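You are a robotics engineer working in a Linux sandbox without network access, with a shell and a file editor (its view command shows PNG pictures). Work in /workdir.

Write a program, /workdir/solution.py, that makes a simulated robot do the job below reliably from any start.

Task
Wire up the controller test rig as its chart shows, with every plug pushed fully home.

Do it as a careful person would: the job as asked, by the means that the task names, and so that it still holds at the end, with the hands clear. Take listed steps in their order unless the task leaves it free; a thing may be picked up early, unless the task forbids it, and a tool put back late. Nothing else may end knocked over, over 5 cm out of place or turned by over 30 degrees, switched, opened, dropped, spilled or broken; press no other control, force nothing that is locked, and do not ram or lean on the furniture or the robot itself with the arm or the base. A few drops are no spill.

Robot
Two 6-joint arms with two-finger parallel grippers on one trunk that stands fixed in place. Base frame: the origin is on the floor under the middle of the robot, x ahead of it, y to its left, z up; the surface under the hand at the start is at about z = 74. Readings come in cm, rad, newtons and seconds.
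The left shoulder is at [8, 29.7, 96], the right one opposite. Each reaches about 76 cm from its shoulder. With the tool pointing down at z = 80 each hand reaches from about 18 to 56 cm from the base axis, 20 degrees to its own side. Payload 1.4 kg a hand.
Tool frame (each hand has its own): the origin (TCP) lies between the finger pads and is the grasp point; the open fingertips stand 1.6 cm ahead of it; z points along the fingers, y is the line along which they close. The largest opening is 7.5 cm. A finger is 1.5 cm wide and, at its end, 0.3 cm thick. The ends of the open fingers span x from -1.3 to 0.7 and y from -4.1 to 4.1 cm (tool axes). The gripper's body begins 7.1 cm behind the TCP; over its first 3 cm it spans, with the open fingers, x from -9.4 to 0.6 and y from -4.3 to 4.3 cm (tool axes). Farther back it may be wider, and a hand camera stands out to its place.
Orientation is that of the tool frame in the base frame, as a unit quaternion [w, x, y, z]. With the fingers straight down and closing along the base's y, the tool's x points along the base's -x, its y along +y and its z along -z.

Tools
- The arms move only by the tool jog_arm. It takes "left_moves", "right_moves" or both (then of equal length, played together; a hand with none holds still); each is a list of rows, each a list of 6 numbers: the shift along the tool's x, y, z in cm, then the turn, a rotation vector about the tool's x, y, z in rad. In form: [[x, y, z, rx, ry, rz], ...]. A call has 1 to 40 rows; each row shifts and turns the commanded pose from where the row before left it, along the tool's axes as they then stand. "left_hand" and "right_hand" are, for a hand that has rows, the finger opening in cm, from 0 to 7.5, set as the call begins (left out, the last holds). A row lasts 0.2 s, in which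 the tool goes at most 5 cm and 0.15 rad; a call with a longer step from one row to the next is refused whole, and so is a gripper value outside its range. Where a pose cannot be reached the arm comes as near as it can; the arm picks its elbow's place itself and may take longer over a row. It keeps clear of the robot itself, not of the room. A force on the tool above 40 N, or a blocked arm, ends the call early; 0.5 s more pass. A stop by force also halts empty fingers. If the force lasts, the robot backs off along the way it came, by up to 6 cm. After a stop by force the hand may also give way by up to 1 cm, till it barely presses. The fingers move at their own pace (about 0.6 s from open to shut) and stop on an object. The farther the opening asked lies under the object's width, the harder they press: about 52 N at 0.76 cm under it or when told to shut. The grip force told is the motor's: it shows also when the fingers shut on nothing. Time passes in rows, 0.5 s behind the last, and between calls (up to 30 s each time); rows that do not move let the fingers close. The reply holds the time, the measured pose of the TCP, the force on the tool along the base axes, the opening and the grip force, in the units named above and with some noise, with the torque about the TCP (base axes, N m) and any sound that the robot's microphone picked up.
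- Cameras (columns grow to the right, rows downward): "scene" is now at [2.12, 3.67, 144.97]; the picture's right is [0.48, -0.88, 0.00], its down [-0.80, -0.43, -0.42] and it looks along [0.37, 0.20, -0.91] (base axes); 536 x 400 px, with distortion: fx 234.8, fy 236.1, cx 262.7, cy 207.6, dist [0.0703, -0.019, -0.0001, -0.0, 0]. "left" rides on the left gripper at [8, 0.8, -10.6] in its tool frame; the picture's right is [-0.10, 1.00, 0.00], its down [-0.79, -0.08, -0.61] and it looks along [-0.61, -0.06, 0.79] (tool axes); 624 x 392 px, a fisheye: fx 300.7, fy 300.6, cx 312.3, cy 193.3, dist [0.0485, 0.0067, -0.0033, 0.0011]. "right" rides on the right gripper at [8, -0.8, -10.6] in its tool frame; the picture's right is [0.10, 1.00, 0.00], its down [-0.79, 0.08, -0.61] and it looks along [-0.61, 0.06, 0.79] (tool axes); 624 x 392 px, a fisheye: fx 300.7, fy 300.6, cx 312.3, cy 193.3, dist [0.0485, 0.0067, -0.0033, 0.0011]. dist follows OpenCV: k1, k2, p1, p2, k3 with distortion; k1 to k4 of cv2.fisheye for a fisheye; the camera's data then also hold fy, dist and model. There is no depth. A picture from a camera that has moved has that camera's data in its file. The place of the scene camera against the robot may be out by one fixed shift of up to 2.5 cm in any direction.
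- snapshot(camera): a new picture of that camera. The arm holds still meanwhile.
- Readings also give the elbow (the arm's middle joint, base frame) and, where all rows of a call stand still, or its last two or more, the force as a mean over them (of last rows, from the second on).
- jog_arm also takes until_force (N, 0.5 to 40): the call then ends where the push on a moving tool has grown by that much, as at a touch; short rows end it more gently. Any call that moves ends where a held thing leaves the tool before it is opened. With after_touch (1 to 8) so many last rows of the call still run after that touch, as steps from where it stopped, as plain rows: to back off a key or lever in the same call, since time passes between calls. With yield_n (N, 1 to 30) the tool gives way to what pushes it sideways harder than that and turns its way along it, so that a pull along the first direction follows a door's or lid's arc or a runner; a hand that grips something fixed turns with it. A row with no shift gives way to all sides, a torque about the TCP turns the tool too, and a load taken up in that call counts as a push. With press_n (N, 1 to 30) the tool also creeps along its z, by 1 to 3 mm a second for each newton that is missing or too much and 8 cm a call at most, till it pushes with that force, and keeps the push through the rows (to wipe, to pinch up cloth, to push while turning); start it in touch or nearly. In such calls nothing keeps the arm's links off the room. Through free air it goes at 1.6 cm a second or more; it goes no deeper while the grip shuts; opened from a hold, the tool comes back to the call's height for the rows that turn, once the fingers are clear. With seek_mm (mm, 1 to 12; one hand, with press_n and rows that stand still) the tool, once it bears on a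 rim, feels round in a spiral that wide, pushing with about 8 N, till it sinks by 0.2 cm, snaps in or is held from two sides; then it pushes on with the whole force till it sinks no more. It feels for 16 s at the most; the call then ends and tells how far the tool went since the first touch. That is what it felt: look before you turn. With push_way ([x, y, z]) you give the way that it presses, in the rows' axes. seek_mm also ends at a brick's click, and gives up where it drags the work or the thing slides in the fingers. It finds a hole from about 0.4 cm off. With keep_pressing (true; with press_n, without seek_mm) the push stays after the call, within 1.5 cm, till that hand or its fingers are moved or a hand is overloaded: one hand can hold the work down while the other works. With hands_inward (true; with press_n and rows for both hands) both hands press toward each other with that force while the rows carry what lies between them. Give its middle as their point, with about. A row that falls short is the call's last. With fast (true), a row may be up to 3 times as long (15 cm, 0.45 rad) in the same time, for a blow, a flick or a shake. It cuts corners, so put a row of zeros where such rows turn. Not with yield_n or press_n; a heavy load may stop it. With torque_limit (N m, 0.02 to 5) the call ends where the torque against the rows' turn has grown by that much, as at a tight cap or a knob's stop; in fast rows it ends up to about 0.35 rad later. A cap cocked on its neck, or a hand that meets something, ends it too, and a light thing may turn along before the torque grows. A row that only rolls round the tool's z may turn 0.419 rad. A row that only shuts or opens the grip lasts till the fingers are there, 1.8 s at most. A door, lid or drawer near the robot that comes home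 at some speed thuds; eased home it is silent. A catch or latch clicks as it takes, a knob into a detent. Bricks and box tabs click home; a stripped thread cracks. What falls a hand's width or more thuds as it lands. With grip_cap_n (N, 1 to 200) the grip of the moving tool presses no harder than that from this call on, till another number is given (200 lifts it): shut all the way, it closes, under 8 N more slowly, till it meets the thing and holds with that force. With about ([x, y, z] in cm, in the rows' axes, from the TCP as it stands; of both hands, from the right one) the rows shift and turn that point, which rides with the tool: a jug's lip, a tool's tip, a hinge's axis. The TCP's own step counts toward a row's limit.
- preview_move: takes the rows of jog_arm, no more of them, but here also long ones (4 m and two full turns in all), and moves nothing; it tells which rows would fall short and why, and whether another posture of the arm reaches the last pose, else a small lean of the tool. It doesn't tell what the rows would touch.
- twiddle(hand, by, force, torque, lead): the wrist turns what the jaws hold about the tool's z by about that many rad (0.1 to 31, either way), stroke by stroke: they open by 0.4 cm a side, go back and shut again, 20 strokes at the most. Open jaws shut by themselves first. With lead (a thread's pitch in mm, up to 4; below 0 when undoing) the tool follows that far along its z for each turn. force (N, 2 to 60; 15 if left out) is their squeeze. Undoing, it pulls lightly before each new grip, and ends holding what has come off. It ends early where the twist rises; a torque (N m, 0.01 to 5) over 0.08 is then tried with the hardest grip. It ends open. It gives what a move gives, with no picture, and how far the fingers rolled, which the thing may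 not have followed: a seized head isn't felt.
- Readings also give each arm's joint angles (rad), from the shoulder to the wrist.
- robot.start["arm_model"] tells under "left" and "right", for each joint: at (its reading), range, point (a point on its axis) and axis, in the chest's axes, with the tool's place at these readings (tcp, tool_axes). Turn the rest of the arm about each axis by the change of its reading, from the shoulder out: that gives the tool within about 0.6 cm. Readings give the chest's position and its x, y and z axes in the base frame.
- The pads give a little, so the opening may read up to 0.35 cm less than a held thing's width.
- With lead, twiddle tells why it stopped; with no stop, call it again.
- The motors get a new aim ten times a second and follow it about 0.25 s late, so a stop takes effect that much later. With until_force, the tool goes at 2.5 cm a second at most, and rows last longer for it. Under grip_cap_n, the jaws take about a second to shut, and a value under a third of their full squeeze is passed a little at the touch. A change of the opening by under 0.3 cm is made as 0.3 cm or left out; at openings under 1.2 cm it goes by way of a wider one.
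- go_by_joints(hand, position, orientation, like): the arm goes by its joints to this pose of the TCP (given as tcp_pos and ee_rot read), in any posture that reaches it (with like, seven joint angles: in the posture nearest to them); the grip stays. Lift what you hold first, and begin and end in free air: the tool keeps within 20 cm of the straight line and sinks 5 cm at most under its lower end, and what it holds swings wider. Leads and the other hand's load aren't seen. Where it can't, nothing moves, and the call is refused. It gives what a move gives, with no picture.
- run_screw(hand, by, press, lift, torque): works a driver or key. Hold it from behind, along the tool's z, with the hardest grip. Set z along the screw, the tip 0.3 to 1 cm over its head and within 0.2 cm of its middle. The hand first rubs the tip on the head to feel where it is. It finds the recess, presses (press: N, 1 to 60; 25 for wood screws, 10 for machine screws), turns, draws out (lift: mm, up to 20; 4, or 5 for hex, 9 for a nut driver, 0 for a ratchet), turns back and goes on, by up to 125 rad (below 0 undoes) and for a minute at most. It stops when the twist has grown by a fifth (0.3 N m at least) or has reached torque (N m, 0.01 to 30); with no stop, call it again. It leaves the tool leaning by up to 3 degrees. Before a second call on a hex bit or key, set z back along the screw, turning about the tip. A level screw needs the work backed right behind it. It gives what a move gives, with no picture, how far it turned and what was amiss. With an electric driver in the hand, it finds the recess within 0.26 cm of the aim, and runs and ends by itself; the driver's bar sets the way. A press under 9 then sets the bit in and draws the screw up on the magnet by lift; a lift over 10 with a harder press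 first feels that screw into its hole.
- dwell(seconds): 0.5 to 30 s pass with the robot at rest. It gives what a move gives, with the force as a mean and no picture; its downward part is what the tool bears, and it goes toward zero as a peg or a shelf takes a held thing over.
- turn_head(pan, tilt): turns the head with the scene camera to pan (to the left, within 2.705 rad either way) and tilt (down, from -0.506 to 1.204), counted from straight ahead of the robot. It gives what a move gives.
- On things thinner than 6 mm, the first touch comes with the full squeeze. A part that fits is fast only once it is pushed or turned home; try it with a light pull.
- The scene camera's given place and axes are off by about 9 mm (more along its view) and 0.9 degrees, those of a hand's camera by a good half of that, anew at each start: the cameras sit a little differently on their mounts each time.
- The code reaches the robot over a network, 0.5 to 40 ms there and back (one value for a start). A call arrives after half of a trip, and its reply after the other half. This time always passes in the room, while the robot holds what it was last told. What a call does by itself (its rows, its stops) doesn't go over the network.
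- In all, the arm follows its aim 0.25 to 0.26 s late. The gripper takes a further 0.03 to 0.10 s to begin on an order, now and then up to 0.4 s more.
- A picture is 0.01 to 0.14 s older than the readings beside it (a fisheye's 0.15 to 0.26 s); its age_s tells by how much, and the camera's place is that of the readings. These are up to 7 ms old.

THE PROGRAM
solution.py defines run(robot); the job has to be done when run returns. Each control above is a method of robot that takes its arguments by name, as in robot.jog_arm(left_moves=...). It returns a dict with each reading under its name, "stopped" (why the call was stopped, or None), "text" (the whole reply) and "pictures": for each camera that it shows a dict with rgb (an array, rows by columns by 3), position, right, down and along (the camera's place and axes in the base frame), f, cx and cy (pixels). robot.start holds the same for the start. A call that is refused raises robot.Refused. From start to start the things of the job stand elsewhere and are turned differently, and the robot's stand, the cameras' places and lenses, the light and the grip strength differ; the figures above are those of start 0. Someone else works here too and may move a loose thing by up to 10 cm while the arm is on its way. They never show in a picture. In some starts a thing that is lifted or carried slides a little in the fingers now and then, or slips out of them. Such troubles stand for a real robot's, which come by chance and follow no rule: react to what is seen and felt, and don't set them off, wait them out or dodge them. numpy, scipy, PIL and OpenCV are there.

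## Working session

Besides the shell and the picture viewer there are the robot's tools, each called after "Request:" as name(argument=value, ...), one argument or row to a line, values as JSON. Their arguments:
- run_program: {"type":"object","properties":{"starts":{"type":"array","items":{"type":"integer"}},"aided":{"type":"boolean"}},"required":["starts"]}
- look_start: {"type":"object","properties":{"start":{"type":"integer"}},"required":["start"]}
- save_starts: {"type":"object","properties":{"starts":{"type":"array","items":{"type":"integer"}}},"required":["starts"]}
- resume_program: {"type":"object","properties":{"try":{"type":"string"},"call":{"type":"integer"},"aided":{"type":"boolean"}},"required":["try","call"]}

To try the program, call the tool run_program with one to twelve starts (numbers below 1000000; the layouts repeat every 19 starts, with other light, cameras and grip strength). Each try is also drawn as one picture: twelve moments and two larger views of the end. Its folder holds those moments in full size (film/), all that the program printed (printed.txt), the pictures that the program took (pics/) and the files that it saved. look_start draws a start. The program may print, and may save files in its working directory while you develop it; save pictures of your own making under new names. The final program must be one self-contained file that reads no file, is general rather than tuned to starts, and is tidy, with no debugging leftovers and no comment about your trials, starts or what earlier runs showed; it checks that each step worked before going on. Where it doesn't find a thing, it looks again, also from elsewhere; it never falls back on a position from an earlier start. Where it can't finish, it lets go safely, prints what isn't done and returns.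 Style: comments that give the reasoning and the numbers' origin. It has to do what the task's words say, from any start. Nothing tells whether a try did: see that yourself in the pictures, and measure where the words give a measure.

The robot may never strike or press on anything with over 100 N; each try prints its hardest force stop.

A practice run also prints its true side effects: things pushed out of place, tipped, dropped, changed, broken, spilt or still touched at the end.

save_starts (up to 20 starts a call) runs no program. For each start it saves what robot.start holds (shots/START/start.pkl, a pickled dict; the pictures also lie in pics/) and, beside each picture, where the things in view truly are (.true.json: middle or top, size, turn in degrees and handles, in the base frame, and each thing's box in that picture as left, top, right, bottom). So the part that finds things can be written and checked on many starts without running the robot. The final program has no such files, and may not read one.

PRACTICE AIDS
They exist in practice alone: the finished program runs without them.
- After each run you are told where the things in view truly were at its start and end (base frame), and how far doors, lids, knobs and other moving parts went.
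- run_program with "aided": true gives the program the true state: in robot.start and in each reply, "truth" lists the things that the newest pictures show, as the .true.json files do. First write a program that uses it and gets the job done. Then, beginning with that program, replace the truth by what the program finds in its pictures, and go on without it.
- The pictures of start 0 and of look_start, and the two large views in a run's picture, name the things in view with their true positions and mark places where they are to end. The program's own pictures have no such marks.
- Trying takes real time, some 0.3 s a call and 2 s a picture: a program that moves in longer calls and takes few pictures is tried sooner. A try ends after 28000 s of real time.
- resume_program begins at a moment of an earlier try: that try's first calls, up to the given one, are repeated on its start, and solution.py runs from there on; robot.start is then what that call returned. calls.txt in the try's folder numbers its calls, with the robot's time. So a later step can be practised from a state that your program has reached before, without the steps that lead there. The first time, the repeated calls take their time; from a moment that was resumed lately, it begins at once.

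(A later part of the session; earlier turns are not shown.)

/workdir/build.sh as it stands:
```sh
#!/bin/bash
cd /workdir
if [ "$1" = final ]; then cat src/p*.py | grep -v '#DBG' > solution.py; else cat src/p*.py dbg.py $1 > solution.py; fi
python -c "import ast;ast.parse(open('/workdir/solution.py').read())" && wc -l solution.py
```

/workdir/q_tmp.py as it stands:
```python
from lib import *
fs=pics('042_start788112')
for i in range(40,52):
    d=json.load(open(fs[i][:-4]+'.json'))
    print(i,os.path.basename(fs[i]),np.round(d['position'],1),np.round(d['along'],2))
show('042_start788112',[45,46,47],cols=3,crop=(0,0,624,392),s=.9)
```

View /workdir/v/a.png

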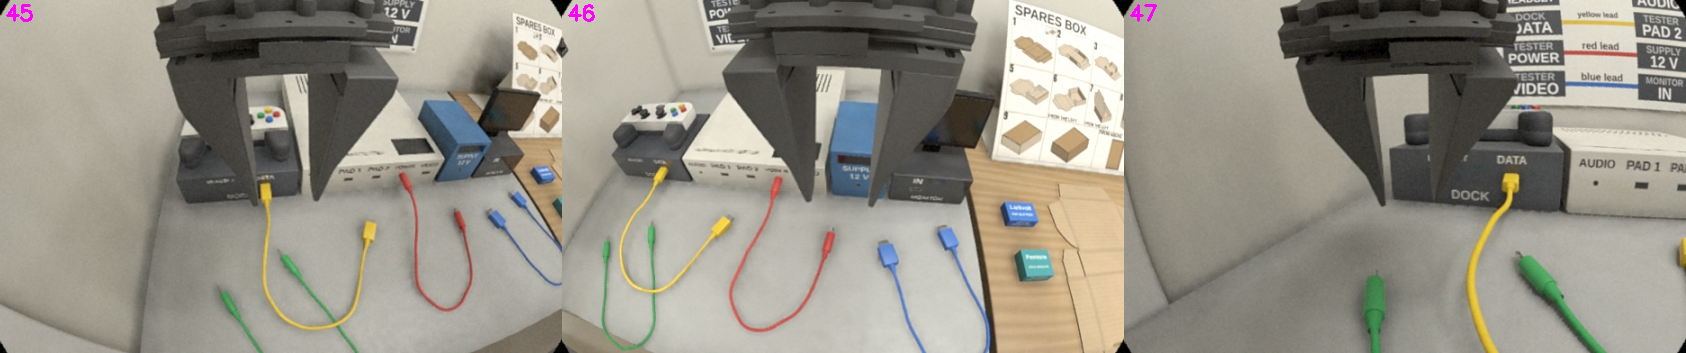

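```bash
cd /workdir && rm -f q_tmp.py && cat > solution.py <<'E'
def run(robot):
    print("stopped:", robot.start.get("stopped"))
    print(robot.start.get("text"))
E
```

```text
(no output)
```

Request:
resume_program(
  try="042_start788112",
  call=118,
)

```text
start 788112: the program ran to its end; ended at 184 s after 0 calls; force stops 0; side effects: none; picture: runs/043_start788112/film.png
truly, at the start (base frame, cm): green lead middle [25.0, 28.3, 74.2]; green audio plug middle [32.4, 37.7, 74.5], turned -61.0 degrees; green audio plug middle [36.9, 29.7, 74.5], turned -61.0 degrees; yellow lead middle [32.4, 25.9, 74.7]; yellow slim data plug middle [44.0, 25.7, 74.5], turned -115.0 degrees; yellow wide data plug middle [40.2, 17.3, 74.5], turned -115.0 degrees; red lead middle [27.1, 2.7, 74.2]; red barrel plug middle [35.9, 10.6, 74.6], turned -71.0 degrees; red barrel plug middle [38.9, 1.9, 74.6], turned -71.0 degrees; blue lead middle [29.9, -14.6, 74.2]; blue video plug middle [38.6, -6.7, 74.6], turned -71.0 degrees; blue video plug middle [41.6, -15.3, 74.6], turned -71.0 degrees; door lever middle [8.9, 52.2, 102.1], turned to -0.0 degrees (shut 0.0, open 40.0); stick module carton middle [37.0, -28.6, 75.0], turned -90.0 degrees; battery carton middle [46.0, -28.6, 74.9], turned -90.0 degrees; spares box left side middle [29.0, -37.2, 74.1], turned to 0.0 degrees (shut 90.0, open 0.0)
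truly, at the end (base frame, cm): green lead middle [25.0, 28.3, 74.2]; green audio plug middle [32.4, 37.7, 74.5], turned -61.0 degrees; green audio plug middle [36.9, 29.7, 74.6], turned -61.0 degrees; yellow lead middle [33.5, 27.3, 75.5]; yellow slim data plug middle [46.7, 31.7, 77.2], turned -89.0 degrees; yellow wide data plug middle [40.2, 17.3, 74.5], turned -116.0 degrees; red lead middle [33.2, 8.2, 75.0]; red barrel plug middle [46.9, 9.9, 77.2], turned -90.0 degrees; red barrel plug middle [39.9, 1.2, 74.6], turned -97.0 degrees; blue lead middle [29.9, -14.6, 74.2]; blue video plug middle [38.6, -6.7, 74.6], turned -71.0 degrees; blue video plug middle [41.6, -15.3, 74.6], turned -71.0 degrees; stick module carton middle [37.0, -28.6, 75.0], turned -90.0 degrees; battery carton middle [46.0, -28.6, 74.9], turned -90.0 degrees; spares box left back ear middle [37.3, -37.2, 74.1], turned to 0.0 degrees (shut 90.0, open 0.0); spares box left side middle [29.0, -37.2, 74.1], turned to 0.0 degrees (shut 90.0, open 0.0)
truly, parts that move: door lever turns from 0 (shut) to 40 (open) degrees: -0 at the start, -0 to -0 on the way, -0 at the end; spares box left side turns from 90 (shut) to 0 (open) degrees: 0 at the start, 0 to 0 on the way, 0 at the end; spares box left back ear turns from 90 (shut) to 0 (open) degrees: 0 at the start, 0 to 0 on the way, 0 at the end
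stopped: None
clock: 183.7
left_tcp_pos: [30.79, 37.15, 76.66]
left_ee_rot: [0.321, -0.231, 0.913, 0.099]
left_ft_force: [1.3, -1.7, 1.9]
left_wrist_torque: [-0.01, 0.03, 0.05]
left_finger_gap: 2.66
left_grip_force: 0.1
left_joint angles: [-0.173, 0.166, 0.0, 2.883, -0.559, 1.803, 0.243]
left_elbow: [12.29, 31.11, 122.01]
left hand out of reach, approached as far as the arm can: row 1 (row 1: the arm would meet the robot's body; short by 0.4 cm and 0.0 rad)
right_tcp_pos: [33.74, -25.36, 97.43]
right_ee_rot: [0.075, 0.012, 0.997, 0.002]
right_ft_force: [1.2, 0.2, -1.1]
right_wrist_torque: [0.02, 0.07, -0.04]
right_finger_gap: 3.02
right_grip_force: 0.0
right_joint angles: [0.15, 0.061, 0.0, 1.77, 1.162, 1.592, 0.173]
right_elbow: [9.59, -29.51, 122.39]
left joints allow a turn about the tool's z of: [0.0, -1.396]
chest position: [-0.0, 0.02, 95.99]
chest axes: [[1.0, 0.0, 0.0], [0.0, 1.0, 0.0], [0.0, 0.0, 1.0]]
head pan, tilt: [0.271, 1.068]
```

```bash
cd /workdir && ./build.sh final && md5sum solution.py runs/042_start788112/solution.py
```

```text
1767 solution.py
be9b23df4c90cc7ac78e7f52b73313d9  solution.py
be9b23df4c90cc7ac78e7f52b73313d9  runs/042_start788112/solution.py
```

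```bash
cd /workdir && python -m py_compile solution.py && echo compiles; grep -n -i -E "DBG|\blog\(|draw_top|imwrite|open\(|pickle|truth|layout|trial|earlier run|start [0-9]|TODO" solution.py; grep -n "print(" solution.py; awk 'length>119' solution.py | wc -l; sed -n 1,12p solution.py; md5sum solution.py final_040.py
```

```text
compiles
1725:            print(f"{plug.kind.colour} lead: {trouble}")
1765:        print("All plugs are home.")
1767:        print(f"Not done: {trouble}.")
0
"""Wire up the controller test rig as its chart shows.

1. Each hand finds the rig by the lettering on the devices' fronts. Every later picture is
   placed by the same landmarks, because the motors' readings are out by more than a socket is wide.
2. The chart is read, and the plugs are found on the mat by their colours and outlines.
3. The plug that disturbs the other leads least is taken, steered to its socket under the hand's
   camera and pushed till it snaps. A plug that lies badly is first laid down elsewhere.
4. After each errand the bench is looked at anew, so a lead that was moved or let fall is simply
   found again. The job ends when the pictures show every plug home, with both hands high above.

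Lengths are in cm, forces in N and angles in rad, unless degrees are named.
"""
be9b23df4c90cc7ac78e7f52b73313d9  solution.py
be9b23df4c90cc7ac78e7f52b73313d9  final_040.py
```

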